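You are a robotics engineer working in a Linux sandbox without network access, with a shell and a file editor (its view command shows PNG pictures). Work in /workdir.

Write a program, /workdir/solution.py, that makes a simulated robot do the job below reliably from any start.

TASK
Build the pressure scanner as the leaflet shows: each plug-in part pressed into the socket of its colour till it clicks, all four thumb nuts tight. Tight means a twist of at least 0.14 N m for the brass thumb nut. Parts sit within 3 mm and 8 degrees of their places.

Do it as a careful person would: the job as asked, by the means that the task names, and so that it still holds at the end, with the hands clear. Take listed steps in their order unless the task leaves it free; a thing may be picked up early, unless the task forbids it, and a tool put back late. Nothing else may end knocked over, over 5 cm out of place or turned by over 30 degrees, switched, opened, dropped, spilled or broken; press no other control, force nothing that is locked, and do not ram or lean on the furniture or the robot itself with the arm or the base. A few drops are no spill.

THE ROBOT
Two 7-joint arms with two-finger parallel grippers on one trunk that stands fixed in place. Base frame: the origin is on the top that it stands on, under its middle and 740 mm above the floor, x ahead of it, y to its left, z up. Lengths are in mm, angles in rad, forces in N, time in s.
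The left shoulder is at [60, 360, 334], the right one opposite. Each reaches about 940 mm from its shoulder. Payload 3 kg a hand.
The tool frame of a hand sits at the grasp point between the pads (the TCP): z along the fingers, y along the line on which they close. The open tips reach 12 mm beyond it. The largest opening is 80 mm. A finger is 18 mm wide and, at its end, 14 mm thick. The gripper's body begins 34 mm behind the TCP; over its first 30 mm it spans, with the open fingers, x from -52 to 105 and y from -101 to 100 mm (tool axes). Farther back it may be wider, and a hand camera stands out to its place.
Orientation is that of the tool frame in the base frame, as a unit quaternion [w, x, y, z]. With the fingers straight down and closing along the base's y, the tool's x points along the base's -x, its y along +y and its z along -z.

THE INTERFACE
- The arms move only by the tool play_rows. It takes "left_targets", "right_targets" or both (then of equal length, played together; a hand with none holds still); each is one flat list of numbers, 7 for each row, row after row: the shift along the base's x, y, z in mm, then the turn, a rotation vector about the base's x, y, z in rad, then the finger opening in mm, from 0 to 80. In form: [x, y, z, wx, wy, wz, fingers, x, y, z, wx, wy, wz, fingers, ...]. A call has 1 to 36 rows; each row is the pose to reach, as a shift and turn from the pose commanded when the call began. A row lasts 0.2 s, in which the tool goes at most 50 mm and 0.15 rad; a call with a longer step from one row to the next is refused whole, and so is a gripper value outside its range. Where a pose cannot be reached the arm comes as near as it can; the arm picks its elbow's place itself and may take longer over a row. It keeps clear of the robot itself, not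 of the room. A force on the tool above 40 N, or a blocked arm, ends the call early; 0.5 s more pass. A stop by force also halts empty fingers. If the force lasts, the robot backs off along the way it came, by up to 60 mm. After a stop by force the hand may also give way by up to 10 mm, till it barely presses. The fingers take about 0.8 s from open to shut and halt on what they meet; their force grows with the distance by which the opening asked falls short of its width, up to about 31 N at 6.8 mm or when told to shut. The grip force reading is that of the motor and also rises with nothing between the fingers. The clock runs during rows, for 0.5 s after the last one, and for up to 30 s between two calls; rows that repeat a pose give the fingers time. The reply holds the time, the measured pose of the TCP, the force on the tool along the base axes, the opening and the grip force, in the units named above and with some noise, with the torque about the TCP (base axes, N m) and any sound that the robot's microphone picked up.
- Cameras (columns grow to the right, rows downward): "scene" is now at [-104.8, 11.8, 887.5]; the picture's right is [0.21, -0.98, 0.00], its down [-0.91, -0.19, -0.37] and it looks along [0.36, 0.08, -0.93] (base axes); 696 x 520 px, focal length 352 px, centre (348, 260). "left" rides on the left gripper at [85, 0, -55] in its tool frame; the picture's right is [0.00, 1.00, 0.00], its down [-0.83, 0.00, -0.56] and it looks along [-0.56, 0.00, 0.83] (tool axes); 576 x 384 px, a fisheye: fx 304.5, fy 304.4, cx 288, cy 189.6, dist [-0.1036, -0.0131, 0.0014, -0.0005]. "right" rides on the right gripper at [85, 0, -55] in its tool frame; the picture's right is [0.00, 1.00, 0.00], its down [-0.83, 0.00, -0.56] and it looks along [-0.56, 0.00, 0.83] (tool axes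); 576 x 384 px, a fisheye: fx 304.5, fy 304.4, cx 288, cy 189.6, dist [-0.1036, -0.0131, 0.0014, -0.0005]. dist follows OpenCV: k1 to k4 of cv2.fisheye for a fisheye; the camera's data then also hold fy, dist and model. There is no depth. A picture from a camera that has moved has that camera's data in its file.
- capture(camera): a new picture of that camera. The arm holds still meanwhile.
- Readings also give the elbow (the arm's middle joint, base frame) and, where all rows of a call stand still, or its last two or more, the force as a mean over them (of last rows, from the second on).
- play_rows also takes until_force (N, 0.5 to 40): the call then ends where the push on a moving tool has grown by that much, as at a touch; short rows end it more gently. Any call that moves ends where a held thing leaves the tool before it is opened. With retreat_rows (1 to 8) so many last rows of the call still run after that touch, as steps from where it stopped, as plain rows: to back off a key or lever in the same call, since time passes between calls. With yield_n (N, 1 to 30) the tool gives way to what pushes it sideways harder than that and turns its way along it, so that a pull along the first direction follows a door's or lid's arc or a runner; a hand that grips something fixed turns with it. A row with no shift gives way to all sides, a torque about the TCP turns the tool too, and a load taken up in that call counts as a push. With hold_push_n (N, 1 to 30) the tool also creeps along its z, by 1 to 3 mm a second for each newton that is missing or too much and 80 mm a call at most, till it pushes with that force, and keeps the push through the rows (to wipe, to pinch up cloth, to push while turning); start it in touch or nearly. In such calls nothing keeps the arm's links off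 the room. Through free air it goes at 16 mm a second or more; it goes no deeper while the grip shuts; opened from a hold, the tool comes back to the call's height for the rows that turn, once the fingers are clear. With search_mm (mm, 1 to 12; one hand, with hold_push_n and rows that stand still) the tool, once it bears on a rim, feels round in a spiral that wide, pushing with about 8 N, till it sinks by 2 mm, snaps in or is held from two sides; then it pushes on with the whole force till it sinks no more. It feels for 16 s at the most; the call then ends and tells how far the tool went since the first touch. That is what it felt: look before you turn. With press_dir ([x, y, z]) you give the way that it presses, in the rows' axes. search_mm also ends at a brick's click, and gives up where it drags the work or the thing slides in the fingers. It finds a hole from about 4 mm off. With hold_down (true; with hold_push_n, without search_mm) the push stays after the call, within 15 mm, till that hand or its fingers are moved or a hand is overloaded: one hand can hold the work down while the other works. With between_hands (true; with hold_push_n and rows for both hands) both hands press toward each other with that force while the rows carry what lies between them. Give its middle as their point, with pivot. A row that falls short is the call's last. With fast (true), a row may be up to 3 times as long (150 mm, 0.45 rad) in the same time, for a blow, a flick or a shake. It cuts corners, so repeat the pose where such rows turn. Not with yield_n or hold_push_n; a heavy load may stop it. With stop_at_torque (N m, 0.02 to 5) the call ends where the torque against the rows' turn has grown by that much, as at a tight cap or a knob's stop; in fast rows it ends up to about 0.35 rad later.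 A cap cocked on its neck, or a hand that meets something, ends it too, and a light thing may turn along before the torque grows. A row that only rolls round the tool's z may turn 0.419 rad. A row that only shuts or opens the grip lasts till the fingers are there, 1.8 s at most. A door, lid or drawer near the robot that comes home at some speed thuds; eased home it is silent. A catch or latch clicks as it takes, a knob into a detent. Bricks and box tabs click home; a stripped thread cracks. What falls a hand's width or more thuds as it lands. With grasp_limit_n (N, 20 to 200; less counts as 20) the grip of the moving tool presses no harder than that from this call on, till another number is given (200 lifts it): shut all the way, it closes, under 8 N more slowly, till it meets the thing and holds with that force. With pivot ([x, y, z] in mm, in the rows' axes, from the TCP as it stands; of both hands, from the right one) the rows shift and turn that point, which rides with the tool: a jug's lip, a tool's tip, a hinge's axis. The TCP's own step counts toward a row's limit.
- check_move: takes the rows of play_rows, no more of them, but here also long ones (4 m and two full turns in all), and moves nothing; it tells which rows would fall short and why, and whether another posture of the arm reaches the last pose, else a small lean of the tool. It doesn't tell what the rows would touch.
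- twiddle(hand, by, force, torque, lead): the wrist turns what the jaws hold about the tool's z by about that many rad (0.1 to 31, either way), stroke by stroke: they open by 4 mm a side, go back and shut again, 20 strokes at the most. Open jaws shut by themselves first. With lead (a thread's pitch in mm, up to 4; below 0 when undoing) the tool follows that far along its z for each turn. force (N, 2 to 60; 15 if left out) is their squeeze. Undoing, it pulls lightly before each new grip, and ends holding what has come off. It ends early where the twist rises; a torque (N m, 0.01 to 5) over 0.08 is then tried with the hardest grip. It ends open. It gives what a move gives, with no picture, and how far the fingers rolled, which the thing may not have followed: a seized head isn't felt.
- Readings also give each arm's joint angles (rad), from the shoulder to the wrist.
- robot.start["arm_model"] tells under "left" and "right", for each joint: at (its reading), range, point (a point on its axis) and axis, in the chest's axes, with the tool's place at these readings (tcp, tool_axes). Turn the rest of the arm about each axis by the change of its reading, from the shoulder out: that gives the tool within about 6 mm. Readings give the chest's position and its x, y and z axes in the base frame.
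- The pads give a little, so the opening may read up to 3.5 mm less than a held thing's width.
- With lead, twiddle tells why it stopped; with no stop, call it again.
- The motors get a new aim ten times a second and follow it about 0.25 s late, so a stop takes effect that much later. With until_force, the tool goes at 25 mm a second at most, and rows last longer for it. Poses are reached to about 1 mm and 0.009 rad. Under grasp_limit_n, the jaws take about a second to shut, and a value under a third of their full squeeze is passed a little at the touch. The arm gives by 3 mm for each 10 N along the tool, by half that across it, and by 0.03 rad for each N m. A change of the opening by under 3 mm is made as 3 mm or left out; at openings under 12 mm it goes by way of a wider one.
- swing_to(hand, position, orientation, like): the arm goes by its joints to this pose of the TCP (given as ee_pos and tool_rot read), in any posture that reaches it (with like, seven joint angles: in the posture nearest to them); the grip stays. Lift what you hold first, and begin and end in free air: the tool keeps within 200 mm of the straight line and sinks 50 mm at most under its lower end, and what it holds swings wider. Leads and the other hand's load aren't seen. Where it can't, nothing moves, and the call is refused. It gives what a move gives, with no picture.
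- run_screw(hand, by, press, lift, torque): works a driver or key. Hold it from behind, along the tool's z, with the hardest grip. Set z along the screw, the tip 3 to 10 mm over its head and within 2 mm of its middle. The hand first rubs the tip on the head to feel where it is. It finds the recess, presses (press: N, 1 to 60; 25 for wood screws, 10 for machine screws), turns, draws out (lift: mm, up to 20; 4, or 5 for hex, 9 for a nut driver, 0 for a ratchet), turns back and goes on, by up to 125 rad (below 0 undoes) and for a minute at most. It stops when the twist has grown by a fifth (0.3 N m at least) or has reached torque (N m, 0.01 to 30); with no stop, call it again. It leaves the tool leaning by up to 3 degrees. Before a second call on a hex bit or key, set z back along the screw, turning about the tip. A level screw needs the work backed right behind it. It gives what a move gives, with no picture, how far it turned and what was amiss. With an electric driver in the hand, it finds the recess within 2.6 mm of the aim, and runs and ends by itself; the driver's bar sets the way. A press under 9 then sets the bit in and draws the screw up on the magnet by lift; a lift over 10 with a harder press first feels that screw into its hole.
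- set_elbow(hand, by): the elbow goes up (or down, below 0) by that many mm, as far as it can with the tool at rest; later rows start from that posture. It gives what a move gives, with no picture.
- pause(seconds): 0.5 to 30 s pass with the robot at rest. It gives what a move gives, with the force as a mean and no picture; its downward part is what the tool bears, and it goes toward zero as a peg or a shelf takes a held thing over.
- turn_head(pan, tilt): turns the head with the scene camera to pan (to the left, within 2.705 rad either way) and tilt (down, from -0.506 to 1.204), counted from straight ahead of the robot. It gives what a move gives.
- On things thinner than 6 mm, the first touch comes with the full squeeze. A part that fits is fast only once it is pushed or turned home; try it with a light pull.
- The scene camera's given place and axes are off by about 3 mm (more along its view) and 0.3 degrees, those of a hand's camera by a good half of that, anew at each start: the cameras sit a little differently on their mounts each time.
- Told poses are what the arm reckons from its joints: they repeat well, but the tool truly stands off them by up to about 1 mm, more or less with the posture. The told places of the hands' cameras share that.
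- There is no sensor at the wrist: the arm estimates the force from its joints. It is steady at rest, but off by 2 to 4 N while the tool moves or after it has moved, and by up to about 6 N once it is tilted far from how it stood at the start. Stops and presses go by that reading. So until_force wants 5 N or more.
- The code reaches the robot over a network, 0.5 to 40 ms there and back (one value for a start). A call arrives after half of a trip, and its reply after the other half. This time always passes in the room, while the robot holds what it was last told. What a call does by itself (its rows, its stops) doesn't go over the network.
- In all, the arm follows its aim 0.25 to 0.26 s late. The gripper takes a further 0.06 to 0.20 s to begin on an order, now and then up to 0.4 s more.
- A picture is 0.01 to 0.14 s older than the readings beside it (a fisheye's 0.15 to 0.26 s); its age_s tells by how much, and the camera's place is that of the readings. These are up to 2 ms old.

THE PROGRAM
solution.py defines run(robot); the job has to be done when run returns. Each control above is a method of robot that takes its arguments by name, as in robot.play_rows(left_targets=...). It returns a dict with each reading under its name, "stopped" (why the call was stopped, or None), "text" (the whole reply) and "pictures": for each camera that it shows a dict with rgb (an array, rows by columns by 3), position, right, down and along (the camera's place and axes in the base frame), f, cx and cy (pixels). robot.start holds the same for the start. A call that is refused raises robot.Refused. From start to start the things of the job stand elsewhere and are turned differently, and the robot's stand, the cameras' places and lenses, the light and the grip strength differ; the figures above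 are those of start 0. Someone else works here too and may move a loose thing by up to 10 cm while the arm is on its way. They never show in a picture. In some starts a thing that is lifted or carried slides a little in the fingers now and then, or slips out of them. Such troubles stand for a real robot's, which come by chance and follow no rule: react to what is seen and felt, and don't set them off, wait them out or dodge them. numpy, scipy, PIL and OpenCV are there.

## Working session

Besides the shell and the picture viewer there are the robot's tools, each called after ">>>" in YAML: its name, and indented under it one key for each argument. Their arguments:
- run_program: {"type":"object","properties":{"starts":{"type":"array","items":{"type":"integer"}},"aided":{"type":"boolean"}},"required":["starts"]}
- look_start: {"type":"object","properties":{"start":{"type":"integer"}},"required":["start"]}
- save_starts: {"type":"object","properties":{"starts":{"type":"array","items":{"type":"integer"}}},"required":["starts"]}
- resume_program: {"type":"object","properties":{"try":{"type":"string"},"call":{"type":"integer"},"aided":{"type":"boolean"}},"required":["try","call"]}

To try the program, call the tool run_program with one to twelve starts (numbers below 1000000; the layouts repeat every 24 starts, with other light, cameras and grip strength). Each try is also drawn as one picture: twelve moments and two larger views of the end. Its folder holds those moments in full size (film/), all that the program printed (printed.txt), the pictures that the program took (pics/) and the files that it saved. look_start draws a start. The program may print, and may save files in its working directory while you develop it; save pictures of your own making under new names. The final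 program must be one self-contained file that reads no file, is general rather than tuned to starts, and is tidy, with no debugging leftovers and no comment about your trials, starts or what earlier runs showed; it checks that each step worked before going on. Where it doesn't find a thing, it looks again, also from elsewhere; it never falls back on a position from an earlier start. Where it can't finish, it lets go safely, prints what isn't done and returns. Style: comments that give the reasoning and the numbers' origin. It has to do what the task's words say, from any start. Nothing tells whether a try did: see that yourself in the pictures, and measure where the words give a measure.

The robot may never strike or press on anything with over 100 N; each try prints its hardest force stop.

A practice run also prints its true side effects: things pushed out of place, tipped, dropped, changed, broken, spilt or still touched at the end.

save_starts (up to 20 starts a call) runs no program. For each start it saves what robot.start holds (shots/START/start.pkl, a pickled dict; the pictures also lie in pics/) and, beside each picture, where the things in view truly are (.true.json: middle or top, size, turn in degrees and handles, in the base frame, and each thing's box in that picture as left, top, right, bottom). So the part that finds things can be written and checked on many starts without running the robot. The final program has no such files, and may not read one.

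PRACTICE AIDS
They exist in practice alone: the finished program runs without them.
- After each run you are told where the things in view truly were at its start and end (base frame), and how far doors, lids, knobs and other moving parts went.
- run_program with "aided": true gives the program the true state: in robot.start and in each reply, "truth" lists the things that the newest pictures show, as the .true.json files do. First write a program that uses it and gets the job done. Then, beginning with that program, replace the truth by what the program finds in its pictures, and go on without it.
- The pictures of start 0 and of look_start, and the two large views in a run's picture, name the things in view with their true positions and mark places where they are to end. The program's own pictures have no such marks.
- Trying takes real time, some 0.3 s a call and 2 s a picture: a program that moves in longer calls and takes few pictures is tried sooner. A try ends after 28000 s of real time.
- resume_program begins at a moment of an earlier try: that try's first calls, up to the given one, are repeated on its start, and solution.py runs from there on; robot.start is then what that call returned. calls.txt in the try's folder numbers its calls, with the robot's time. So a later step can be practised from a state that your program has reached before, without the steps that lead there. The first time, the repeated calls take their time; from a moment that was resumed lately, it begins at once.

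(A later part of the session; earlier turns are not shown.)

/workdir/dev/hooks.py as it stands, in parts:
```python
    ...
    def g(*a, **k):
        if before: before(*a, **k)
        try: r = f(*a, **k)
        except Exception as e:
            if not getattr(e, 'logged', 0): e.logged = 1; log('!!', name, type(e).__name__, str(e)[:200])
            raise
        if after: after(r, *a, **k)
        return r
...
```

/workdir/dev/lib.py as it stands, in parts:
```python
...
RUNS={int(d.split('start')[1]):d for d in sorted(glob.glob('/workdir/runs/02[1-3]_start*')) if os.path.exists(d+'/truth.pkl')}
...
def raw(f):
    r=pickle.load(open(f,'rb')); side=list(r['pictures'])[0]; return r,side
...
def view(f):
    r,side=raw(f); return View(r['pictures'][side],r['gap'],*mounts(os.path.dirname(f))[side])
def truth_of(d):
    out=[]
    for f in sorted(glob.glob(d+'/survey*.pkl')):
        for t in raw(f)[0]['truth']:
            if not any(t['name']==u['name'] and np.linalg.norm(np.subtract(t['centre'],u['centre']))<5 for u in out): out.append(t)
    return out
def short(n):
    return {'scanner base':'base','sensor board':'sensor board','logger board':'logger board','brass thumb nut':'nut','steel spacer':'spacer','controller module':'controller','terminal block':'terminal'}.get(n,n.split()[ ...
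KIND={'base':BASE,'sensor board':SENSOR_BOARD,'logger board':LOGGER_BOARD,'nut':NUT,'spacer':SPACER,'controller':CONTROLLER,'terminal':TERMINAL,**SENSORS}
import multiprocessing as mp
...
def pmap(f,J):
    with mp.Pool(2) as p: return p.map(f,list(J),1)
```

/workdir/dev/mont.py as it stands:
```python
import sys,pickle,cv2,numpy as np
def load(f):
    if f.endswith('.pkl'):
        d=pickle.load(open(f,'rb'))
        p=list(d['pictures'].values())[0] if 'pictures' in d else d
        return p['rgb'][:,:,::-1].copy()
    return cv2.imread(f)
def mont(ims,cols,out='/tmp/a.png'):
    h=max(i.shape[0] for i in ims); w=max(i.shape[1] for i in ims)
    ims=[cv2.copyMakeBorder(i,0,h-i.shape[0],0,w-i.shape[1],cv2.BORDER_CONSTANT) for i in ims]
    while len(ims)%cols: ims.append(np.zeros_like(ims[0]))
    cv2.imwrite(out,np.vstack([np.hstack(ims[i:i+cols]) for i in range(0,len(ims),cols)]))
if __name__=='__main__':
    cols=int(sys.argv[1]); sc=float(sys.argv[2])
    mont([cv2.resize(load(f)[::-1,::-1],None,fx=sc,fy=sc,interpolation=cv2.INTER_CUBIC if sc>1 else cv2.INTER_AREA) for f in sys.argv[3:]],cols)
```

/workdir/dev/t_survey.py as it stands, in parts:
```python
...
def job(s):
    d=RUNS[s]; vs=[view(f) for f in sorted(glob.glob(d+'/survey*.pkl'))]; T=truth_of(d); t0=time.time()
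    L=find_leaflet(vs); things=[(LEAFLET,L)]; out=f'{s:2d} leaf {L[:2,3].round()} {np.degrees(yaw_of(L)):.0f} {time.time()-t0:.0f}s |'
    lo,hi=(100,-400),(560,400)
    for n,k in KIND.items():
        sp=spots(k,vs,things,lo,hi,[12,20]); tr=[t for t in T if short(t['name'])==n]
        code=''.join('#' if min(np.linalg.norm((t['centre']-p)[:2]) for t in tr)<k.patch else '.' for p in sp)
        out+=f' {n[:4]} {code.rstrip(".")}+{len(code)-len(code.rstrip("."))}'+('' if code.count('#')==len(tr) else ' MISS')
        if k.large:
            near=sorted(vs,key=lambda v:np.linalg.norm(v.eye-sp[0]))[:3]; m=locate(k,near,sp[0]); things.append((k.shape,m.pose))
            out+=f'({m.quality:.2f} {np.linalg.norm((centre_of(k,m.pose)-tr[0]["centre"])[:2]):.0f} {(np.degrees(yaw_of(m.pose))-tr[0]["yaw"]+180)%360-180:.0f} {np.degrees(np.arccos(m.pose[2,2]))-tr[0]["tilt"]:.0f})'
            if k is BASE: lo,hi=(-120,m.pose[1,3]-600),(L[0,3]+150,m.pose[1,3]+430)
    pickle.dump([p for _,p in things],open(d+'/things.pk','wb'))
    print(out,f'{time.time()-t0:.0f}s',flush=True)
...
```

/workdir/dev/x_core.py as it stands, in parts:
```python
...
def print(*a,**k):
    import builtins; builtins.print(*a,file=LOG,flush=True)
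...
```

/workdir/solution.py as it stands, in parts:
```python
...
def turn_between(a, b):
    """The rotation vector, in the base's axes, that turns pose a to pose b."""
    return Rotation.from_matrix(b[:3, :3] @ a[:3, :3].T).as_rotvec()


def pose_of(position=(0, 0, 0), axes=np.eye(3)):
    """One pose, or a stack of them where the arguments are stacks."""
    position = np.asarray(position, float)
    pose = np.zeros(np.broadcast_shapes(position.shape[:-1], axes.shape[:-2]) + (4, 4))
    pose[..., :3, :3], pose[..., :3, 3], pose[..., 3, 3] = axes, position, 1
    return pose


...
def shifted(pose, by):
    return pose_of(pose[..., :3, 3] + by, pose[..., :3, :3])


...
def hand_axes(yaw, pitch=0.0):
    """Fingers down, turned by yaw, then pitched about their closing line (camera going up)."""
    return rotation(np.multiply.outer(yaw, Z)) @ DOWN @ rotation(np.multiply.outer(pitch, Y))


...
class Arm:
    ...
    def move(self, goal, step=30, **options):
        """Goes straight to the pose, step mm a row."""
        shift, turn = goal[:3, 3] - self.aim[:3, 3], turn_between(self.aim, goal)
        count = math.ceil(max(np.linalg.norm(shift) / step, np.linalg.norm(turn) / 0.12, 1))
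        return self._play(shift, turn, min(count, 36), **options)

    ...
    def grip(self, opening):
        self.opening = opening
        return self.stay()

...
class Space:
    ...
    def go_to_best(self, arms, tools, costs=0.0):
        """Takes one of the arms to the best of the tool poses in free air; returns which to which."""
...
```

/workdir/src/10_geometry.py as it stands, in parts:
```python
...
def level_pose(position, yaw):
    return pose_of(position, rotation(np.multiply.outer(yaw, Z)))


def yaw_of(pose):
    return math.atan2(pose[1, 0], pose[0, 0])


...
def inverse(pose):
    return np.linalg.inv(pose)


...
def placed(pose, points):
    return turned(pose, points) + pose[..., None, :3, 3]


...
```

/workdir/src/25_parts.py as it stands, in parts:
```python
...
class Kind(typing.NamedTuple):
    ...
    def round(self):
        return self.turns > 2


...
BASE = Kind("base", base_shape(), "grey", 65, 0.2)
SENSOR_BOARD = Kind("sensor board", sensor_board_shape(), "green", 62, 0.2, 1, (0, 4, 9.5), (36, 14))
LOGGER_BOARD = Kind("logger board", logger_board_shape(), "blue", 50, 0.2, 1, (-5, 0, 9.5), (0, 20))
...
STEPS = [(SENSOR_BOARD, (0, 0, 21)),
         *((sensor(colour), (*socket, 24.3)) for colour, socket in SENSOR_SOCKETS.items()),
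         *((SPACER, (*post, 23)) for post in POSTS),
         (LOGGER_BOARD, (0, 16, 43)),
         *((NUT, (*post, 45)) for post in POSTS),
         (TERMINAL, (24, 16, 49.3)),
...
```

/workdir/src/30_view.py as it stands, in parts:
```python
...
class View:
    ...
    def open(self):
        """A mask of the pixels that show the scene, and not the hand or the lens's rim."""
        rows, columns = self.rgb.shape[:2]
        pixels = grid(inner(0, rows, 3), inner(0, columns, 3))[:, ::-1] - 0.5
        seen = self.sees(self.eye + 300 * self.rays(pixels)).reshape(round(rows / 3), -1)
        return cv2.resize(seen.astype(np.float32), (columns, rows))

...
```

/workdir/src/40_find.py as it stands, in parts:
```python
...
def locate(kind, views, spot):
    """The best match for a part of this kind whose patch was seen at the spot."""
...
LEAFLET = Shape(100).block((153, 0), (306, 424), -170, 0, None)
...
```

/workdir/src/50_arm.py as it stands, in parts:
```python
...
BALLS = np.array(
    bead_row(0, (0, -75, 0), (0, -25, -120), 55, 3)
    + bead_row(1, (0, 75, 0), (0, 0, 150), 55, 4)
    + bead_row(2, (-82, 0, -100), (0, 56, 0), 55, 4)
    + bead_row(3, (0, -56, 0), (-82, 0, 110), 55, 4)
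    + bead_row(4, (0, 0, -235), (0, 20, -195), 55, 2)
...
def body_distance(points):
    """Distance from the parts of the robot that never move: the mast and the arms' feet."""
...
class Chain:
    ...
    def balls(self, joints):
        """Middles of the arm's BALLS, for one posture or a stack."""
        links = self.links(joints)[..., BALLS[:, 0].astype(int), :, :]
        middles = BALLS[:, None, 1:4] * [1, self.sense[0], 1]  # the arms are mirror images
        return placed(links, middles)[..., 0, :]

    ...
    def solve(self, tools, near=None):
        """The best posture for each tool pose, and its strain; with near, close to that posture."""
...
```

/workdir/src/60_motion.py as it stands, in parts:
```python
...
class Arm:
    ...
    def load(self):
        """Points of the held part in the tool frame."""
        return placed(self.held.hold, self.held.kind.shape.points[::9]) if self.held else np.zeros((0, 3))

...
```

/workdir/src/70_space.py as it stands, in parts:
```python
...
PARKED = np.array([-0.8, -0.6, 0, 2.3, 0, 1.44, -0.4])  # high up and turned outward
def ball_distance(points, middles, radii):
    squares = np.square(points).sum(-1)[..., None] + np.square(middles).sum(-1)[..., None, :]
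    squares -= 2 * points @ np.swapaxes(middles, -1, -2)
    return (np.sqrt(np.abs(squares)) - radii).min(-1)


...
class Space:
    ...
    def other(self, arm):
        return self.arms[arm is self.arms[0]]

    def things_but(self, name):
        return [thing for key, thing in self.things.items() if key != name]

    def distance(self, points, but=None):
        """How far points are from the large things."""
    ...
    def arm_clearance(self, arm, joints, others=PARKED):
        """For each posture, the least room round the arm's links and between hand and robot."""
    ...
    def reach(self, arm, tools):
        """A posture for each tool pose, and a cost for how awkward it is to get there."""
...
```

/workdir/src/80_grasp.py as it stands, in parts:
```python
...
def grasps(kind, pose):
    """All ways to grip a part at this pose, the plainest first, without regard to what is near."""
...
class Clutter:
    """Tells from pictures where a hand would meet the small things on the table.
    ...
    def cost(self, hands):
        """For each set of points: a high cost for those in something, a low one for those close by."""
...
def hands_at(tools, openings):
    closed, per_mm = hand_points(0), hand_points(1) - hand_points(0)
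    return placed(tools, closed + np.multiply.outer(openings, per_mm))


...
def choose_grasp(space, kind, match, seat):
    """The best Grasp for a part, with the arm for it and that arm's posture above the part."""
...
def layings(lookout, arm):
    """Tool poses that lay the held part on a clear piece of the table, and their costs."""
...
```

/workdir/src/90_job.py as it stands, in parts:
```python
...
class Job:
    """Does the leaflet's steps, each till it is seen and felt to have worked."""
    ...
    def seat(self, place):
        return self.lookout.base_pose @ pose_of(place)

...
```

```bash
        match = best_of(Match(work.shape, guess, [view], ON_TABLE, spans=(6, 4, 2.5, 1.5, 1.5)) for guess in guesses)
        if match.quality > work.least:
            self.space.things[BASE.name] = work.shape, level_pose(match.pose[:3, 3] * [1, 1, 0], yaw_of(match.pose))
        return match.quality > work.least

    def see_hold(self):
        """Finds out how the part sits in the fingers now; returns the view past it."""
        arm, grasp = self.arm, self.arm.held
        self.check_hold()
        view, shape = arm.look(), grasp.kind.shape
        guess, axes = view.tool @ grasp.hold, view.tool[:3, :3]
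        slid = best_of(Match(shape, pose, [view], SLID, axes)
                       for pose in [guess, *climb(shape, np.array([guess] * 30), [view], SLID, axes)[:3]])
        match = plainest_of([slid, Match(shape, guess, [view], AS_GRIPPED, axes)])
        arm.held = grasp._replace(hold=inverse(view.tool) @ match.pose)
        return view.past(match.pose, shape.solids)

    def peek(self, tool, rise, asides):
        """A view past the held part, from above and beside a tool pose."""
        self.space.go_to_best([self.arm], shifted(tool, rise * Z + np.outer(asides, tool[:3, 1])))
        return self.see_hold()

    def line_up(self, kind, place):
        """Carries the held part over its seat; returns the tool pose that puts it there."""
        arm, rise = self.arm, POST_TOP + 14 - place[2]
        tools, costs = fittings(self.space, arm.held, self.seat(place))
        tool = tools[np.argmin(costs + self.space.reach(arm, tools)[1])]
        # A board hides what is under it, so the camera has to look from beside the base.
        aside = kind.shape.bounds[1, 1] + 55 if kind.large else 0
        if not self.see_work(self.peek(tool, rise, [-aside, aside])):
            views = []
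            for side in (-1, 1):
                with contextlib.suppress(Setback):
                    views.append(self.peek(tool, rise + 130, side * (aside + np.array([80, 40]))))
                self.check_hold()
            middle = self.lookout.base_pose[:3, 3]
            if views:
                self.lookout.place_large(self.lookout.work, views, middle - 250, middle + 250)
            raise Setback("the base is no longer where it was")
        tools, costs = fittings(self.space, arm.held, self.seat(place))
        nearest = np.argmax(tools[:, :3, 1] @ tool[:3, 1])
        if costs[nearest] == np.inf or tools[nearest, 2, 2] > -math.cos(0.3) or not self.grips(arm.held.width):
            pitch = math.atan2(-arm.held.hold[0, 2], -arm.held.hold[2, 2])
            arm.held = arm.held._replace(square=False, pitch=np.clip(-pitch, LOWEST_PITCH, HIGHEST_PITCH))
            raise Setback(f"the {kind.name} has shifted in the fingers")
        arm.move(shifted(tools[nearest], rise * Z), step=20)
        return tools[nearest]

    def fit(self, kind, place):
        arm, width = self.arm, self.arm.held.width
        rest = np.add(place, THREAD_START * Z * (kind is NUT))
        tool = self.line_up(kind, rest)
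        self.insert(kind, tool, PLUG_LENGTH if kind.plug else POST_TOP - rest[2])
        part = arm.tool @ arm.held.hold
        self.lookout.hint = centre_of(kind, part)
        self.let_go(width + 4.5)  # wider, the fingers would catch on the neighbours
        if kind is NUT:
            self.tighten(part[:3, 3], place[2])
        arm.move(shifted(arm.aim, 40 * Z), step=15)
        self.check_fitted(kind, place)

    def insert(self, kind, tool, depth):
        """Lowers the held part that deep over its posts or into its socket, where it must click."""
        arm = self.arm

        def height():
            return arm.tool[2, 3] - tool[2, 3]

        def push(**options):
            arm.stay(5, hold_push_n=PRESS if kind.plug else 8, press_dir=[0, 0, -1], **options)

        arm.move(shifted(tool, (depth + 7) * Z), step=12)
        arm.feel(shifted(tool, -2.5 * Z), step=2)
        if height() > 3.2 and not self.clicked:  # it bears on a rim
            push(search_mm=4)
        if kind.plug and height() < 3.2:
            push()
        self.check_hold()
        if height() > 3.2 or (kind.plug and not self.clicked):
            raise Setback(f"the {kind.name} did not go home")
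        arm.move(shifted(arm.tool, 0.3 * Z))  # takes the push off

    def check_fitted(self, kind, place):
        view = self.arm.look()
        self.see_work(view.past(self.seat(place), kind.shape.solids))
        view = view.past(self.lookout.base_pose, self.lookout.work.shape.solids)
        match = Match(kind.shape, self.seat(place), [view], (0.5, 0.5, 2, 0.03, 0.03, 0.03), spans=(8, 4, 2.5, 1.5))
        if match.quality < 0.4 * kind.least or not self.is_seated(kind, match.pose, place):
            raise Setback(f"the {kind.name} is not seen in its place")

    # Tightening

    def stroke(self):
        """The longest run of rolls, from where the hand is, for which it has room and reach."""
        arm, chain = self.arm, self.arm.chain
        rolls = np.sort((spread(chain.low[6] + 0.15, chain.high[6] - 0.15, 0.1) - arm.joints[6]) * chain.sense[6])
        joints = arm.joints + np.outer(rolls * chain.sense[6], np.eye(7)[6])
        hands = hands_at(chain.links(joints)[:, -1], arm.gap)
        room = np.minimum(self.space.arm_clearance(arm, joints), self.space.distance(hands, BASE.name).min(1))
        here = np.abs(rolls).argmin()
        run = np.cumsum(room < min(10, room[here] - 1))
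        free = rolls[run == run[here]][int(run[here] > 0):]
        return free[0], free[-1]

    def tighten(self, nut, seat_height):
        """Runs the nut that sits loose on a post down stroke by stroke, and twists it tight."""
        arm, width = self.arm, NUT.widths[0]
        grip_height = NUT.pinch[2] + PINCH
        arm.opening = width + 7
        arm.move(pose_of([*nut[:2], seat_height + THREAD_START + grip_height], hand_axes(yaw_of(arm.aim) + math.pi)))
        turned_by = 0
        while turned_by < 2 * THREAD_START / LEAD:
            start, end = self.stroke()
            arm.roll(start)
            arm.grip(0)
            if not self.grips(width):
                break
            sink = min(LEAD * (end - start), arm.aim[2, 3] - seat_height - grip_height)
            stopped = arm.roll(end - start, -sink * Z, stop_at_torque=0.2)
            turned_by += max(end - start, 0.5)
            if (stopped or turned_by > 1.3 * THREAD_START / LEAD) and self.twist_home(width):
                arm.grip(width + 7)
                return
            arm.grip(width + 7)
        arm.grip(width + 7)
        raise Setback("the thumb nut did not get tight")

    def twist_home(self, width):
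        """Twists slowly, when the torque reads true; tells whether it passed the task's 0.14 N m."""
        arm = self.arm
        for torque in (0.24, 0.17):  # weak fingers slip before the first
            arm.grip(width + 7)
            start, end = self.stroke()
            arm.roll(max(min(end - 1.2, 0), start))
            arm.grip(0)
            if self.grips(width) and "torque" in str(arm.roll(min(end - start, 1.2), step=0.06, stop_at_torque=torque)):
                return True
        return False

    def finish(self):
        """Lays down what is still held and takes the hands out of the way."""
        with contextlib.suppress(Impasse):
            self.persist(lambda: self.arm.held and self.lay_down())
        for arm in self.space.arms:
            with contextlib.suppress(Impasse):
                self.persist(self.space.park, arm)


def run(robot):
    job = Job(robot)
    try:
        job.build()
        print("The pressure scanner is built.")
    except Impasse as impasse:
        print(f"Stopped, as {impasse}. Not done: {', '.join(kind.name for kind, _ in job.to_do)}.")
    job.finish()
E
python3 - <<'E'
def sub(f,a,b):
    s=open(f).read(); assert a in s,(f,a); open(f,'w').write(s.replace(a,b))
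sub('src/00_head.py','import functools','import contextlib\nimport copy\nimport functools')
sub('src/60_motion.py','def hand_axes','''class Impasse(Exception):
    """The job cannot be finished."""


def hand_axes''')
sub('src/30_view.py','''    @property
    def eye(self):''','''    def past(self, pose, boxes):
        """The same view, knowing that these boxes hide what is behind them."""
        view = copy.copy(self)
        view.screens = [*self.screens, (pose, boxes)]
        for outdated in ("open", "votes"):
            vars(view).pop(outdated, None)
        return view

    @property
    def eye(self):''')
sub('src/90_job.py','raise Impasse("too many setbacks")','raise Impasse("there were too many setbacks")')
E
cat > dev/sub.py <<'E'
def sub(f,a,b):
    import glob
    f=glob.glob(f'/workdir/src/{f}*')[0] if isinstance(f,int) else f
    s=open(f).read(); assert s.count(a)==1,(f,a,s.count(a)); open(f,'w').write(s.replace(a,b))
E
cat > dev/hooks.py <<'E'

# ---- development hooks
import pickle, traceback
np.set_printoptions(precision=1, suppress=True, linewidth=200)
_L = open('log.txt', 'w'); _S = {'n': 0, 'calls': 0, 'job': None}
def log(*a):
    j = _S['job']; print(f"{j.link.readings['time'] if j else 0:6.1f} c{_S['calls']}", *a, file=_L, flush=True)
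def fp(P): return f"{P[:3,3]} yaw {math.degrees(yaw_of(P)):.0f} tilt {math.degrees(math.acos(np.clip(P[2,2],-1,1))):.1f}"
def wrap(owner, name, after=None, before=None):
    f = globals()[name] if owner is None else getattr(owner, name)
    def g(*a, **k):
        if before: before(*a, **k)
        try: r = f(*a, **k)
        except Exception as e:
            if not getattr(e, 'logged', 0): e.logged = 1; log('!!', name, type(e).__name__, str(e)[:200])
            raise
        if after: after(r, *a, **k)
        return r
    globals().__setitem__(name, g) if owner is None else setattr(owner, name, g)
def _call(r, link, control, **k):
    _S['calls'] += 1; R = link.readings; side = k.get('hand') or ('left' if 'left_targets' in k else 'right')
    o = {a: b for a, b in k.items() if a in ('until_force', 'hold_push_n', 'search_mm', 'stop_at_torque')}
    log('   .', control[:5], side[0], np.array(R[side + '_ee_pos']), 'F', np.array(R[side + '_force']), 'gap', R[side + '_finger_gap'], o or '', r and 'STOP ' + str(r)[:110] or '', R.get('heard') and 'HEARD ' + str(R['heard']) or '')
wrap(Link, 'call', _call)
_vi = View.__init__
def _init(self, picture, gap, *a): _vi(self, picture, gap, *a); self.raw = picture, gap
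View.__init__ = _init
def _look(v, arm):
    _S['calls'] += 1; _S['n'] += 1; v.n = _S['n']; j = _S['job']
    pickle.dump(dict(picture=v.raw[0], gap=v.raw[1], side=arm.side, mount=arm.mount, table=arm.table, truth=_S.get('truth'), left=len(j.to_do), joints={a.side: a.joints for a in j.space.arms},
                     things={k: p for k, (s, p) in j.space.things.items()}, hold=arm.held and arm.held.hold), open(f'v{v.n:03d}.pkl', 'wb'))
    log('  view', v.n, arm.side, v.eye)
wrap(Arm, 'look', _look)
wrap(Job, '__init__', lambda r, j, robot: _S.update(job=j))
wrap(None, 'rest_fit', lambda m, k, g, vs: log('  fit', k.name, [v.n for v in vs], f'q{m.quality:.2f} e{m.edges:.2f} c{m.colours:.2f}', fp(m.pose)))
wrap(None, 'choose_grasp', lambda r, *a: log('GRASP', r[1].side, f'cost {r[0].cost:.1f} square {r[0].square} lay {r[0].pitch:.2f} open {r[0].opening}', fp(a[2].pose @ inverse(r[0].hold)), 'room', a[0].arm_clearance(r[1], r[2][None])))
wrap(Job, 'install', before=lambda j, k, p: log('STEP', 16 - len(j.to_do), k.name, p))
_M = []
wrap(Match, '__init__', lambda r, m, *a, **k: (_M.append(m), _M.__delitem__(slice(0, -8))))
def _q(m): return f'q{m.quality:.2f} e{m.edges:.2f} c{m.colours:.2f}'
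wrap(Job, 'see_work', lambda r, j, v: log('  work', r, _q(best_of(_M[-2:])), fp(best_of(_M[-2:]).pose)))
def _hold(v, j):
    def d(P): return f"{(P @ np.append(j.arm.held.kind.pinch,1) - _S['h'] @ np.append(j.arm.held.kind.pinch,1))[:3]} {np.degrees(turn_between(_S['h'], P))}"
    s = best_of(_M[-5:-1]); log('  hold', d(j.arm.held.hold), '| plain', _q(_M[-1]), '| slid', _q(s), d(inverse(v.tool) @ s.pose))
wrap(Job, 'see_hold', _hold, lambda j: _S.update(h=j.arm.held and j.arm.held.hold))
wrap(Job, 'insert', lambda r, j, k, t, d: log('  INSERTED off', j.arm.tool[:3, 3] - t[:3, 3]), lambda j, k, t, d: log('  insert at', fp(t)))
wrap(Job, 'is_seated', lambda r, j, k, p, place: distance(p, j.seat(place)) < 15 and log('  seated', r, _q(_M[-1]), fp(inverse(j.seat(place)) @ p)))
for _n in ('pick', 'lay_down', 'fit', 'tighten', 'check_fitted', 'line_up'): wrap(Job, _n)
wrap(Job, 'twist_home', lambda r, *a: log('  twist_home', r))
def _state(r, j, *a):
    pickle.dump(dict(left=len(j.to_do) - 1, base=j.lookout.base_pose), open('state.pkl', 'wb')); log('DONE', a[0].name)
wrap(Job, 'add_to_work', _state)
_run = run
SKIP = 0
def run(robot):
    cap = robot.capture
    class R:
        def __getattr__(self, n): return getattr(robot, n)
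        def capture(self, **k):
            r = cap(**k); _S['truth'] = r.get('truth'); return r
    if SKIP:
        def skip(r, j, robot):
            j.space.things['base'] = BASE.shape, pose_of([2000, 0, 0])
            for _ in range(SKIP): j.add_to_work(*j.to_do.pop(0))
        wrap(Job, '__init__', skip)
    try: _run(R())
    except Exception: log(traceback.format_exc()); raise
    log('END')
E
cat > dev/mk.sh <<'E'
cd /workdir; cat src/*.py dev/hooks.py > solution.py; for l in "$@"; do echo "$l" >> solution.py; done; python3 -c "import solution" && rm -f log.txt
E
sh dev/mk.sh "STEPS=STEPS[:10]"; python3 -m pyflakes solution.py 2>&1 | head -3
```

```text
python3.13: No module named pyflakes
```

```bash
cd /workdir && sed -i 's/sp=spots(k,vs,things,lo,hi,\[12,20\]);/sp,cl=spots(k,vs,things,lo,hi,[12,20]); sp=sp[np.argsort(-cl)];/' dev/t_survey.py && python3 dev/t_survey.py | cut -c1-26,95- && cat > dev/t_grasp.py <<'E'
exec(open('/workdir/dev/lib.py').read())
def space_of(s):
    st=pickle.load(open(f'/workdir/shots/{s}/start.pkl','rb'))
    class R: start=st
    st['left_joint angles']=st['right_joint angles']=PARKED
    j=Job(R); j.space.things=dict(zip(['leaflet','base','sensor board','logger board'],zip([LEAFLET,BASE.shape,SENSOR_BOARD.shape,LOGGER_BOARD.shape],pickle.load(open(RUNS[s]+'/things.pk','rb')))))
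    return j
def job(a):
    s,f=a; vs=[view(g) for g in sorted(glob.glob(f[:-5]+'?.pkl'))]; n=os.path.basename(f); big=n[:4] in('sens','logg'); c=vs[0].eye+(230 if big else 190)*vs[0].pose[:3,2]
    t=min(raw(f)[0]['truth'],key=lambda t:np.linalg.norm(t['centre']-c)); k=KIND[short(t['name'])]
    m=locate(k,vs,np.array(t['centre'])); j=space_of(s); t0=time.time(); place=[p for kk,p in STEPS if kk.name==k.name][0]
    try: g,arm,q=choose_grasp(j.space,k,m,j.seat(place))
    except Setback as e: print(s,k.name,t['centre'],e); return
    T=m.pose@inverse(g.hold); cl=Clutter(vs,[(k.shape,m.pose),*j.space.things_but('room')]).cost(hands_at(T[None],g.opening))[0]
    o=''
    if not g.square:
        j.lookout.overview=[view(f) for f in sorted(glob.glob(RUNS[s]+'/survey*.pkl'))]; arm.held=g; j.link.readings[arm.side+'_ee_pos']=T[:3,3]
        ts,cs=layings(j.lookout,arm); cs=cs+j.space.reach(arm,ts)[1]; P=ts[cs.argmin()]@g.hold; o=f'lay at {P[:3,3].round()} tilt {np.degrees(np.arccos(min(P[2,2],1))):.0f} low {placed(P,k.shape.points)[:,2].min():.1f} c{cs.min():.1f}'
    if g.cost>0 or cl>0: print(s,k.name,t['centre'],t['tilt'],arm.side,f'cost {g.cost:.1f} sq {g.square} lay {g.pitch:.2f} lean {np.degrees(np.arccos(-T[2,2])):.0f} z {T[2,3]:.0f} clutter {cl:.1f} room {j.space.arm_clearance(arm,q[None])[0]:.0f} {time.time()-t0:.1f}s',o,flush=True)
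pmap(job,[(s,f) for s,d in RUNS.items() for f in sorted(glob.glob(d+'/*_a.pkl')) if os.path.basename(f)[:4] not in('scan',)])
E
sed -i "s/\*\*SENSORS}/**{k.name.split()[0]:k for k,_ in STEPS[1:5]}}/" dev/lib.py; time python3 dev/t_grasp.py
```

```text
11 blue sensor [289.0, -305.0, 9.0] 90 left cost 8.8 sq False lay -0.40 lean 23 z 16 clutter 0.8 room 51 1.5s lay at [300. -50.   9.] tilt 90 low -0.0 c3.8
11 logger board [244.0, 280.0, 20.0] 0 right cost 5.3 sq False lay 0.65 lean 37 z 27 clutter 0.0 room 42 1.5s lay at [ 350. -450.    2.] tilt 0 low 2.2 c3.7
11 sensor board [125.0, 102.0, 8.0] 0 right cost 4.9 sq False lay 0.45 lean 26 z 16 clutter 0.0 room 32 1.5s lay at [ 350. -450.    0.] tilt 0 low 0.0 c3.3
0 blue sensor [231.0, 230.0, 12.0] 0 right cost 0.0 sq True lay 0.00 lean 0 z 20 clutter 0.6 room 26 0.3s 
11 white sensor [309.0, -164.0, 9.0] 90 left cost 9.8 sq False lay 0.00 lean 0 z 15 clutter 0.7 room 105 2.4s lay at [475. 400.   9.] tilt 90 low 0.0 c2.3
0 logger board [313.0, 331.0, 14.0] 6 right cost 5.1 sq False lay -0.56 lean 26 z 21 clutter 0.0 room 52 1.5s lay at [ 500. -425.    2.] tilt 0 low 1.9 c5.0
1 blue sensor [254.0, 22.0, 12.0] 0 left cost 0.0 sq True lay 0.00 lean 3 z 17 clutter 0.4 room 74 0.3s 
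10 terminal block [210.0, -557.0, 10.0] 0 right cost 5.3 sq False lay 0.65 lean 37 z 19 clutter 0.7 room 104 1.7s lay at [ 325. -650.    0.] tilt 0 low -0.0 c1.3
12 sensor board [219.0, 323.0, 22.0] 0 right cost 5.7 sq False lay 0.86 lean 49 z 27 clutter 0.0 room 48 1.6s lay at [ 475. -375.    3.] tilt 0 low 2.7 c2.9
12 terminal block [290.0, -309.0, 10.0] 0 left cost 0.0 sq True lay 0.00 lean 0 z 20 clutter 0.8 room 27 0.3s 
12 spacer [261.0, -346.0, 10.0] 0 left cost 5.1 sq False lay -0.56 lean 32 z 17 clutter 0.0 room 42 3.0s lay at [ 150. -125.    0.] tilt 0 low -0.0 c4.5
2 blue sensor [374.0, 49.0, 12.0] 0 left cost 0.0 sq True lay 0.00 lean 0 z 19 clutter 0.4 room 124 0.3s 
2 red sensor [309.0, -368.0, 9.0] 90 right cost 11.1 sq False lay 0.65 lean 37 z 22 clutter 0.8 room 108 2.2s lay at [ 450. -375.    9.] tilt 90 low 0.0 c1.2
2 white sensor [367.0, -155.0, 12.0] 0 left cost 0.0 sq True lay 0.00 lean 0 z 19 clutter 0.4 room 112 0.3s 
2 terminal block [320.0, -219.0, 8.0] 90 right cost 8.1 sq False lay 0.86 lean 32 z 22 clutter 1.1 room 112 1.8s lay at [ 450. -400.    1.] tilt 9 low -0.0 c1.6
2 yellow sensor [373.0, -448.0, 12.0] 0 right cost 0.0 sq True lay 0.00 lean 0 z 19 clutter 0.4 room 116 0.3s 
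3 thumb nut [420.0, 38.0, 6.0] 0 right cost 0.0 sq True lay 0.00 lean 0 z 18 clutter 0.7 room 88 0.5s 
3 thumb nut [318.0, -454.0, 6.0] 0 right cost 4.9 sq False lay 0.45 lean 26 z 17 clutter 0.0 room 117 2.2s lay at [ 425. -525.   -0.] tilt 0 low -0.0 c1.1
3 controller [122.0, -89.0, 8.0] 0 left cost 4.8 sq False lay -0.40 lean 23 z 19 clutter 0.0 room 48 1.5s lay at [525. 375.   0.] tilt 0 low -0.0 c3.7
3 red sensor [473.0, -436.0, 12.0] 0 right cost 0.0 sq True lay 0.00 lean 0 z 20 clutter 0.6 room 121 0.3s 
3 sensor board [139.0, 128.0, 15.0] 9 right cost 5.1 sq False lay -0.56 lean 22 z 23 clutter 0.0 room 34 1.5s lay at [ 525. -550.    2.] tilt 0 low 1.9 c5.8
3 terminal block [157.0, -40.0, 10.0] 0 left cost 1.8 sq True lay 0.00 lean 0 z 26 clutter 0.7 room 15 0.3s 
4 sensor board [200.0, 207.0, 21.0] 9 right cost 4.4 sq False lay -0.22 lean 10 z 27 clutter 0.0 room 51 1.5s lay at [ 500. -450.    0.] tilt 0 low 0.0 c3.6
4 terminal block [189.0, 30.0, 10.0] 0 right cost 0.0 sq True lay 0.00 lean 0 z 21 clutter 0.8 room 41 0.3s 
4 yellow sensor [391.0, -219.0, 12.0] 0 left cost 0.0 sq True lay 0.00 lean 0 z 18 clutter 0.8 room 98 0.3s 
5 blue sensor [395.0, -142.0, 12.0] 0 right cost 0.0 sq True lay 0.00 lean 0 z 19 clutter 1.0 room 119 0.3s 
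5 yellow sensor [385.0, -393.0, 12.0] 0 right cost 0.0 sq True lay 0.00 lean 0 z 20 clutter 0.8 room 116 0.3s 
6 spacer [368.0, -225.0, 6.0] 90 right cost 6.3 sq False lay 0.86 lean 32 z 16 clutter 0.0 room 102 1.5s lay at [ 450. -400.    1.] tilt 9 low -0.0 c1.4
7 red sensor [417.0, -331.0, 12.0] 0 left cost 0.6 sq True lay 0.00 lean 0 z 19 clutter 0.0 room 69 0.3s 
7 sensor board [203.0, 215.0, 21.0] 9 right cost 4.4 sq False lay -0.22 lean 11 z 28 clutter 0.0 room 32 1.4s lay at [ 500. -450.    0.] tilt 0 low 0.0 c3.5
7 spacer [352.0, -217.0, 16.0] 0 left cost 1.8 sq True lay 0.00 lean 0 z 29 clutter 0.0 room 77 1.0s 
8 sensor board [218.0, 219.0, 16.0] 10 right cost 4.4 sq False lay -0.22 lean 2 z 24 clutter 0.0 room 31 1.6s lay at [ 500. -550.    0.] tilt 0 low -0.0 c4.0
8 spacer [326.0, -382.0, 6.0] 90 left cost 8.8 sq False lay -0.40 lean 23 z 16 clutter 0.0 room 49 1.5s lay at [500. 350.   6.] tilt 90 low 0.0 c4.3
9 red sensor [183.0, -59.0, 12.0] 0 left cost 0.0 sq True lay 0.00 lean 0 z 17 clutter 1.4 room 36 0.4s 
9 terminal block [400.0, -200.0, 10.0] 0 left cost 0.0 sq True lay 0.00 lean 0 z 20 clutter 1.0 room 115 0.3s 
9 white sensor [76.0, -28.0, 12.0] no hand can get at the white sensorTraceback (most recent call last):
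  File "/workdir/dev/t_survey.py", line 1, in <module>
    exec(open('/workdir/dev/lib.py').read())
    ~~~~^^^^^^^^^^^^^^^^^^^^^^^^^^^^^^^^^^^^
  File "<string>", line 45, in <module>
NameError: name 'SENSORS' is not defined

real	0m59.810s
user	1m51.334s
sys	0m1.191s
```

```bash
cd /workdir && python3 dev/t_survey.py | grep -c MISS; cat > /tmp/t.py <<'E'
src=open('/workdir/dev/t_grasp.py').read(); exec(src[:src.index('def job')])
for s,name in ((11,'logger board'),(11,'sensor board'),(0,'logger board'),(12,'sensor board'),(3,'sensor board'),(4,'sensor board'),(8,'sensor board'),(9,'white')):
    j=space_of(s); sp=j.space; k=KIND[name]
    if k.large: P=sp.things[name][1]
    else: t=[t for t in truth_of(RUNS[s]) if short(t['name'])==name][0]; P=level_pose([*t['centre'][:2],0],np.radians(t['yaw']))
    print(s,name,P[:3,3].round(),round(np.degrees(yaw_of(P))))
    G=grasps(k,P); G=[g for g in G if g.cost==0] if k.large else sorted(G,key=lambda g:-body_distance(hands_at(P@inverse(g.hold),g.opening)).min())[:3]
    for g in G:
        T=P@inverse(g.hold); h=hands_at(T,g.opening); o=f'   w{g.width} c{g.cost:.1f} body {min(body_distance(h).min(),body_distance(h+50*Z).min()):.0f} things {sp.distance(h,name).min():.0f}'
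        for a in sp.arms:
            q,st=a.chain.solve(T[None]); ob=sp.other(a).chain.balls(PARKED)
            o+=f' | {a.side} strain {st[0]:.1f}'+(f' q4 {q[0,3]:.2f} q5 {q[0,4]:.1f} room {sp.arm_clearance(a,q)[0]:.0f} bb {(ball_distance(a.chain.balls(q[0]),ob,BALLS[:,4])-BALLS[:,4]).min():.0f} hb {ball_distance(h,ob,BALLS[:,4]).min():.0f}' if st[0]<99 else '')
        print(o)
print(a.chain.low,a.chain.high)
E
python3 /tmp/t.py
```

```text
0
11 logger board [245. 279.  13.] 17
   w20 c0.0 body 42 things 40 | right strain 0.3 q4 1.72 q5 -0.1 room 20 bb 35 hb 102 | left strain inf
   w20 c0.0 body 66 things 40 | right strain 0.3 q4 1.72 q5 -0.1 room 22 bb 37 hb 99 | left strain inf
11 sensor board [126. 101.  -0.] 83
   w14 c0.0 body 32 things 3 | right strain 0.3 q4 2.46 q5 -0.1 room -21 bb 118 hb 196 | left strain 2.1 q4 2.81 q5 -1.7 room 32 bb 314 hb 336
   w36 c0.0 body 27 things 11 | right strain 0.2 q4 2.46 q5 -0.2 room -19 bb 118 hb 141 | left strain 2.1 q4 2.81 q5 -1.7 room 13 bb 314 hb 305
   w14 c0.0 body 42 things 3 | right strain 0.3 q4 2.46 q5 -0.2 room -17 bb 118 hb 172 | left strain 2.1 q4 2.81 q5 -1.7 room 32 bb 314 hb 370
   w36 c0.0 body 27 things 41 | right strain 0.4 q4 2.46 q5 -0.1 room -23 bb 118 hb 148 | left strain 2.2 q4 2.81 q5 1.7 room -25 bb 239 hb 298
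0 logger board [310. 328.   6.] -107
   w20 c0.0 body 86 things 167 | right strain 0.4 q4 1.12 q5 -0.1 room 6 bb 21 hb 125 | left strain 2.5 q4 2.89 q5 1.6 room 71 bb 427 hb 614
   w20 c0.0 body 86 things 153 | right strain 0.3 q4 1.12 q5 -0.1 room 4 bb 19 hb 132 | left strain 2.5 q4 2.89 q5 1.5 room 72 bb 429 hb 561
12 sensor board [221. 322.  12.] 51
   w14 c0.0 body 2 things 73 | right strain 0.3 q4 1.52 q5 -0.1 room -13 bb 8 hb 46 | left strain inf
   w36 c0.0 body 42 things 61 | right strain 0.3 q4 1.52 q5 -0.1 room -7 bb 8 hb 101 | left strain inf
   w14 c0.0 body 2 things 99 | right strain 0.4 q4 1.52 q5 -0.1 room -13 bb 9 hb 40 | left strain inf
   w36 c0.0 body -1 things 61 | right strain 0.8 q4 1.50 q5 0.5 room -34 bb -4 hb 89 | left strain inf
3 sensor board [140. 126.  11.] -115
   w14 c0.0 body 69 things 115 | right strain 0.4 q4 2.33 q5 -0.4 room -5 bb 74 hb 135 | left strain inf
   w36 c0.0 body 20 things 131 | right strain 0.8 q4 2.34 q5 0.3 room -30 bb 74 hb 130 | left strain inf
   w14 c0.0 body 12 things 115 | right strain 0.4 q4 2.33 q5 -0.3 room -7 bb 74 hb 138 | left strain inf
   w36 c0.0 body 20 things 125 | right strain 0.3 q4 2.33 q5 -0.4 room -6 bb 74 hb 126 | left strain inf
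4 sensor board [201. 207.  12.] 125
   w14 c0.0 body 63 things 60 | right strain 0.3 q4 2.08 q5 -0.3 room 12 bb 27 hb 139 | left strain inf
   w36 c0.0 body 15 things 52 | right strain 0.3 q4 2.08 q5 -0.3 room 0 bb 27 hb 75 | left strain inf
   w14 c0.0 body 7 things 101 | right strain 0.9 q4 2.02 q5 -0.9 room -8 bb 27 hb 121 | left strain inf
   w36 c0.0 body 15 things 52 | right strain 0.4 q4 2.08 q5 -0.3 room 2 bb 27 hb 82 | left strain inf
8 sensor board [219. 217.   6.] -165
   w14 c0.0 body 45 things 53 | right strain 0.3 q4 1.87 q5 -0.2 room 9 bb 24 hb 94 | left strain inf
   w36 c0.0 body 51 things 40 | right strain 0.5 q4 1.85 q5 -0.5 room 9 bb 24 hb 112 | left strain inf
   w14 c0.0 body 45 things 78 | right strain 0.3 q4 1.87 q5 -0.2 room 9 bb 24 hb 98 | left strain inf
   w36 c0.0 body 64 things 40 | right strain 0.3 q4 1.87 q5 -0.2 room 9 bb 24 hb 113 | left strain inf
9 white [ 76. -28.   0.] -81
   w18 c7.5 body 11 things 20 | right strain 0.5 q4 2.56 q5 0.7 room -0 bb 192 hb 257 | left strain 0.7 q4 2.59 q5 0.2 room -0 bb 226 hb 243
   w18 c8.4 body 9 things 22 | right strain 0.5 q4 2.56 q5 0.7 room -0 bb 191 hb 255 | left strain 0.7 q4 2.59 q5 0.2 room -0 bb 226 hb 240
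   w18 c9.3 body 8 things 25 | right strain 0.5 q4 2.56 q5 0.7 room -0 bb 189 hb 253 | left strain 0.7 q4 2.60 q5 0.2 room -0 bb 225 hb 238
[-2.86 -1.73 -2.86  0.1  -2.86 -0.58 -3.65] [2.86 1.73 2.86 3.04 2.86 3.12 2.08]
```

```bash
cd /workdir && cat src/*.py > solution.py && cat >> solution.py <<'E'
import pickle
def run(robot):
    j=Job(robot); sp=j.space; a,b=sp.arms; sp.floor=275; out=[]
    for arm in sp.arms:
        arm.move(shifted(arm.aim, max(340 - arm.aim[2, 3], 0) * Z)); arm.move(shifted(arm.aim, min(540 - arm.aim[0, 3], 0) * X))
    sp.go_to_best([a],pose_of([330,-50,330],hand_axes(np.array([.8])))); sp.floor=60
    sp.go_to_best([a],pose_of([280,-50,140],hand_axes(np.array([.8]))))
    def probe(name,yaw,pitch,p0,p1):
        T=pose_of(np.linspace(p0,p1,34),hand_axes(yaw,pitch))
        rows=np.ravel([[*(t[:3,3]-a.aim[:3,3]),*turn_between(a.aim,t),26] for t in T]).tolist()
        try: r=robot.check_move(right_targets=rows)
        except robot.Refused as e: r={'text':'REFUSED '+str(e)}
        out.append((name,yaw,pitch,T,r,a.joints,b.joints))
    a.grip(26)
    for yaw,pitch in ((0,0),(.8,0),(1.57,0),(2.6,0),(0,.86),(.5,.65),(2.6,-.56)): probe('mast',yaw,pitch,(210,-28,20),(45,-28,20))
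    for yaw,pitch in ((0,0),(1.57,0)): probe('mast2',yaw,pitch,(220,100,20),(55,100,20))
    for yaw,pitch in ((0,0),(1.57,0),(2.3,0),(-.8,.8)): probe('shoulder',yaw,pitch,(290,130,25),(125,295,25))
    for yaw,pitch in ((0,0),(1.57,0)): probe('shoulder2',yaw,pitch,(340,330,25),(175,330,25))
    for yaw,pitch in ((0,0),(0,.6),(0,.86)): probe('own',yaw,pitch,(360,-360,20),(195,-360,20))
    for yaw,pitch in ((1.57,0),(1.57,.86)): probe('own2',yaw,pitch,(150,-90,20),(20,-250,20))
    pickle.dump(out,open('probe.pkl','wb'))
E
```

```text
(no output)
```

>>> run_program:
  starts: [9]
  aided: true

```text
start 9: the program ran to its end; ended at 12 s after 28 calls; force stops 0; side effects: none; picture: runs/023_start9/film.png
truly, at the start (base frame, mm): scanner base middle [291.0, 15.0, 28.0], turned 93.0 degrees; sensor board middle [140.0, 153.0, 15.0], turned -112.0 degrees; logger board middle [423.0, 307.0, 6.0], turned 127.0 degrees; steel spacer middle [139.0, -224.0, 10.0], turned -22.0 degrees; steel spacer middle [337.0, -365.0, 10.0], turned -113.0 degrees; steel spacer middle [432.0, -162.0, 10.0], turned 102.0 degrees; steel spacer middle [431.0, -266.0, 10.0], turned -164.0 degrees; red pressure sensor middle [183.0, -59.0, 12.0], turned 7.0 degrees; yellow pressure sensor middle [116.0, -16.0, 12.0], turned -80.0 degrees; blue pressure sensor middle [370.0, -310.0, 12.0], turned 178.0 degrees; controller module middle [407.0, -89.0, 8.0], turned -9.0 degrees; terminal block middle [400.0, -200.0, 10.0], turned 46.0 degrees; brass thumb nut middle [96.0, -200.0, 6.0], turned 84.0 degrees; brass thumb nut middle [114.0, -162.0, 6.0], turned 13.0 degrees; brass thumb nut middle [414.0, -43.0, 6.0], turned -157.0 degrees; brass thumb nut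 middle [461.0, -335.0, 6.0], turned 147.0 degrees
truly, at the end (base frame, mm): scanner base middle [291.0, 15.0, 28.0], turned 93.0 degrees; sensor board middle [140.0, 153.0, 15.0], turned -112.0 degrees; logger board middle [423.0, 307.0, 6.0], turned 127.0 degrees; steel spacer middle [139.0, -224.0, 10.0], turned -22.0 degrees; steel spacer middle [337.0, -365.0, 10.0], turned -113.0 degrees; steel spacer middle [432.0, -162.0, 10.0], turned 102.0 degrees; steel spacer middle [431.0, -266.0, 10.0], turned -164.0 degrees; red pressure sensor middle [183.0, -59.0, 12.0], turned 7.0 degrees; yellow pressure sensor middle [116.0, -16.0, 12.0], turned -80.0 degrees; blue pressure sensor middle [370.0, -310.0, 12.0], turned 178.0 degrees; white pressure sensor middle [76.0, -28.0, 12.0], turned -81.0 degrees; controller module middle [407.0, -89.0, 8.0], turned -9.0 degrees; terminal block middle [400.0, -200.0, 10.0], turned 46.0 degrees; brass thumb nut middle [96.0, -200.0, 6.0], turned 84.0 degrees; brass thumb nut middle [114.0, -162.0, 6.0], turned 13.0 degrees; brass thumb nut middle [414.0, -43.0, 6.0], turned -157.0 degrees
```

```bash
cd /workdir && cat > /tmp/t.py <<'E'
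exec(open('/workdir/dev/lib.py').read())
O=pickle.load(open('runs/023_start9/probe.pkl','rb'))
print({k:(v if k!='text' else 0) for k,v in O[0][4].items()}.keys())
for o in O[:1]+O[9:10]+O[15:16]: print(o[:3],o[4]['text'][:700],'...',o[4]['text'][-500:],'\n')
E
python3 /tmp/t.py
```

```text
dict_keys(['stopped', 'text', 'right hand would fall short', 'truth', 'pictures'])
('mast', 0, 0) right hand would fall short: row 16, 17, 18, 19, 20, 21, 22, 23, 24, 25, 26, 27, 28, 29, 30, 31, 32, 33, 34 (row 16: the arm would meet the robot's body; short by 4.0 mm and 0.0 rad; no clear posture reaches the last pose from here) ... right hand would fall short: row 16, 17, 18, 19, 20, 21, 22, 23, 24, 25, 26, 27, 28, 29, 30, 31, 32, 33, 34 (row 16: the arm would meet the robot's body; short by 4.0 mm and 0.0 rad; no clear posture reaches the last pose from here) 

('shoulder', 0, 0) right hand would fall short: row 24, 25, 26, 27, 28, 29, 30, 31, 32, 33, 34 (row 24: the arm would meet the other arm; short by 5.0 mm and 0.0 rad; no clear posture reaches the last pose from here) ... right hand would fall short: row 24, 25, 26, 27, 28, 29, 30, 31, 32, 33, 34 (row 24: the arm would meet the other arm; short by 5.0 mm and 0.0 rad; no clear posture reaches the last pose from here) 

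('own', 0, 0) right hand would fall short: row 20, 21, 22, 23, 24, 25, 26, 27, 28, 29, 30, 31, 32, 33, 34 (row 20: joint 4, 6 at its end (1 is at the shoulder); short by 7.0 mm and 0.0 rad; no clear posture reaches the last pose from here) ... right hand would fall short: row 20, 21, 22, 23, 24, 25, 26, 27, 28, 29, 30, 31, 32, 33, 34 (row 20: joint 4, 6 at its end (1 is at the shoulder); short by 7.0 mm and 0.0 rad; no clear posture reaches the last pose from here) 
```

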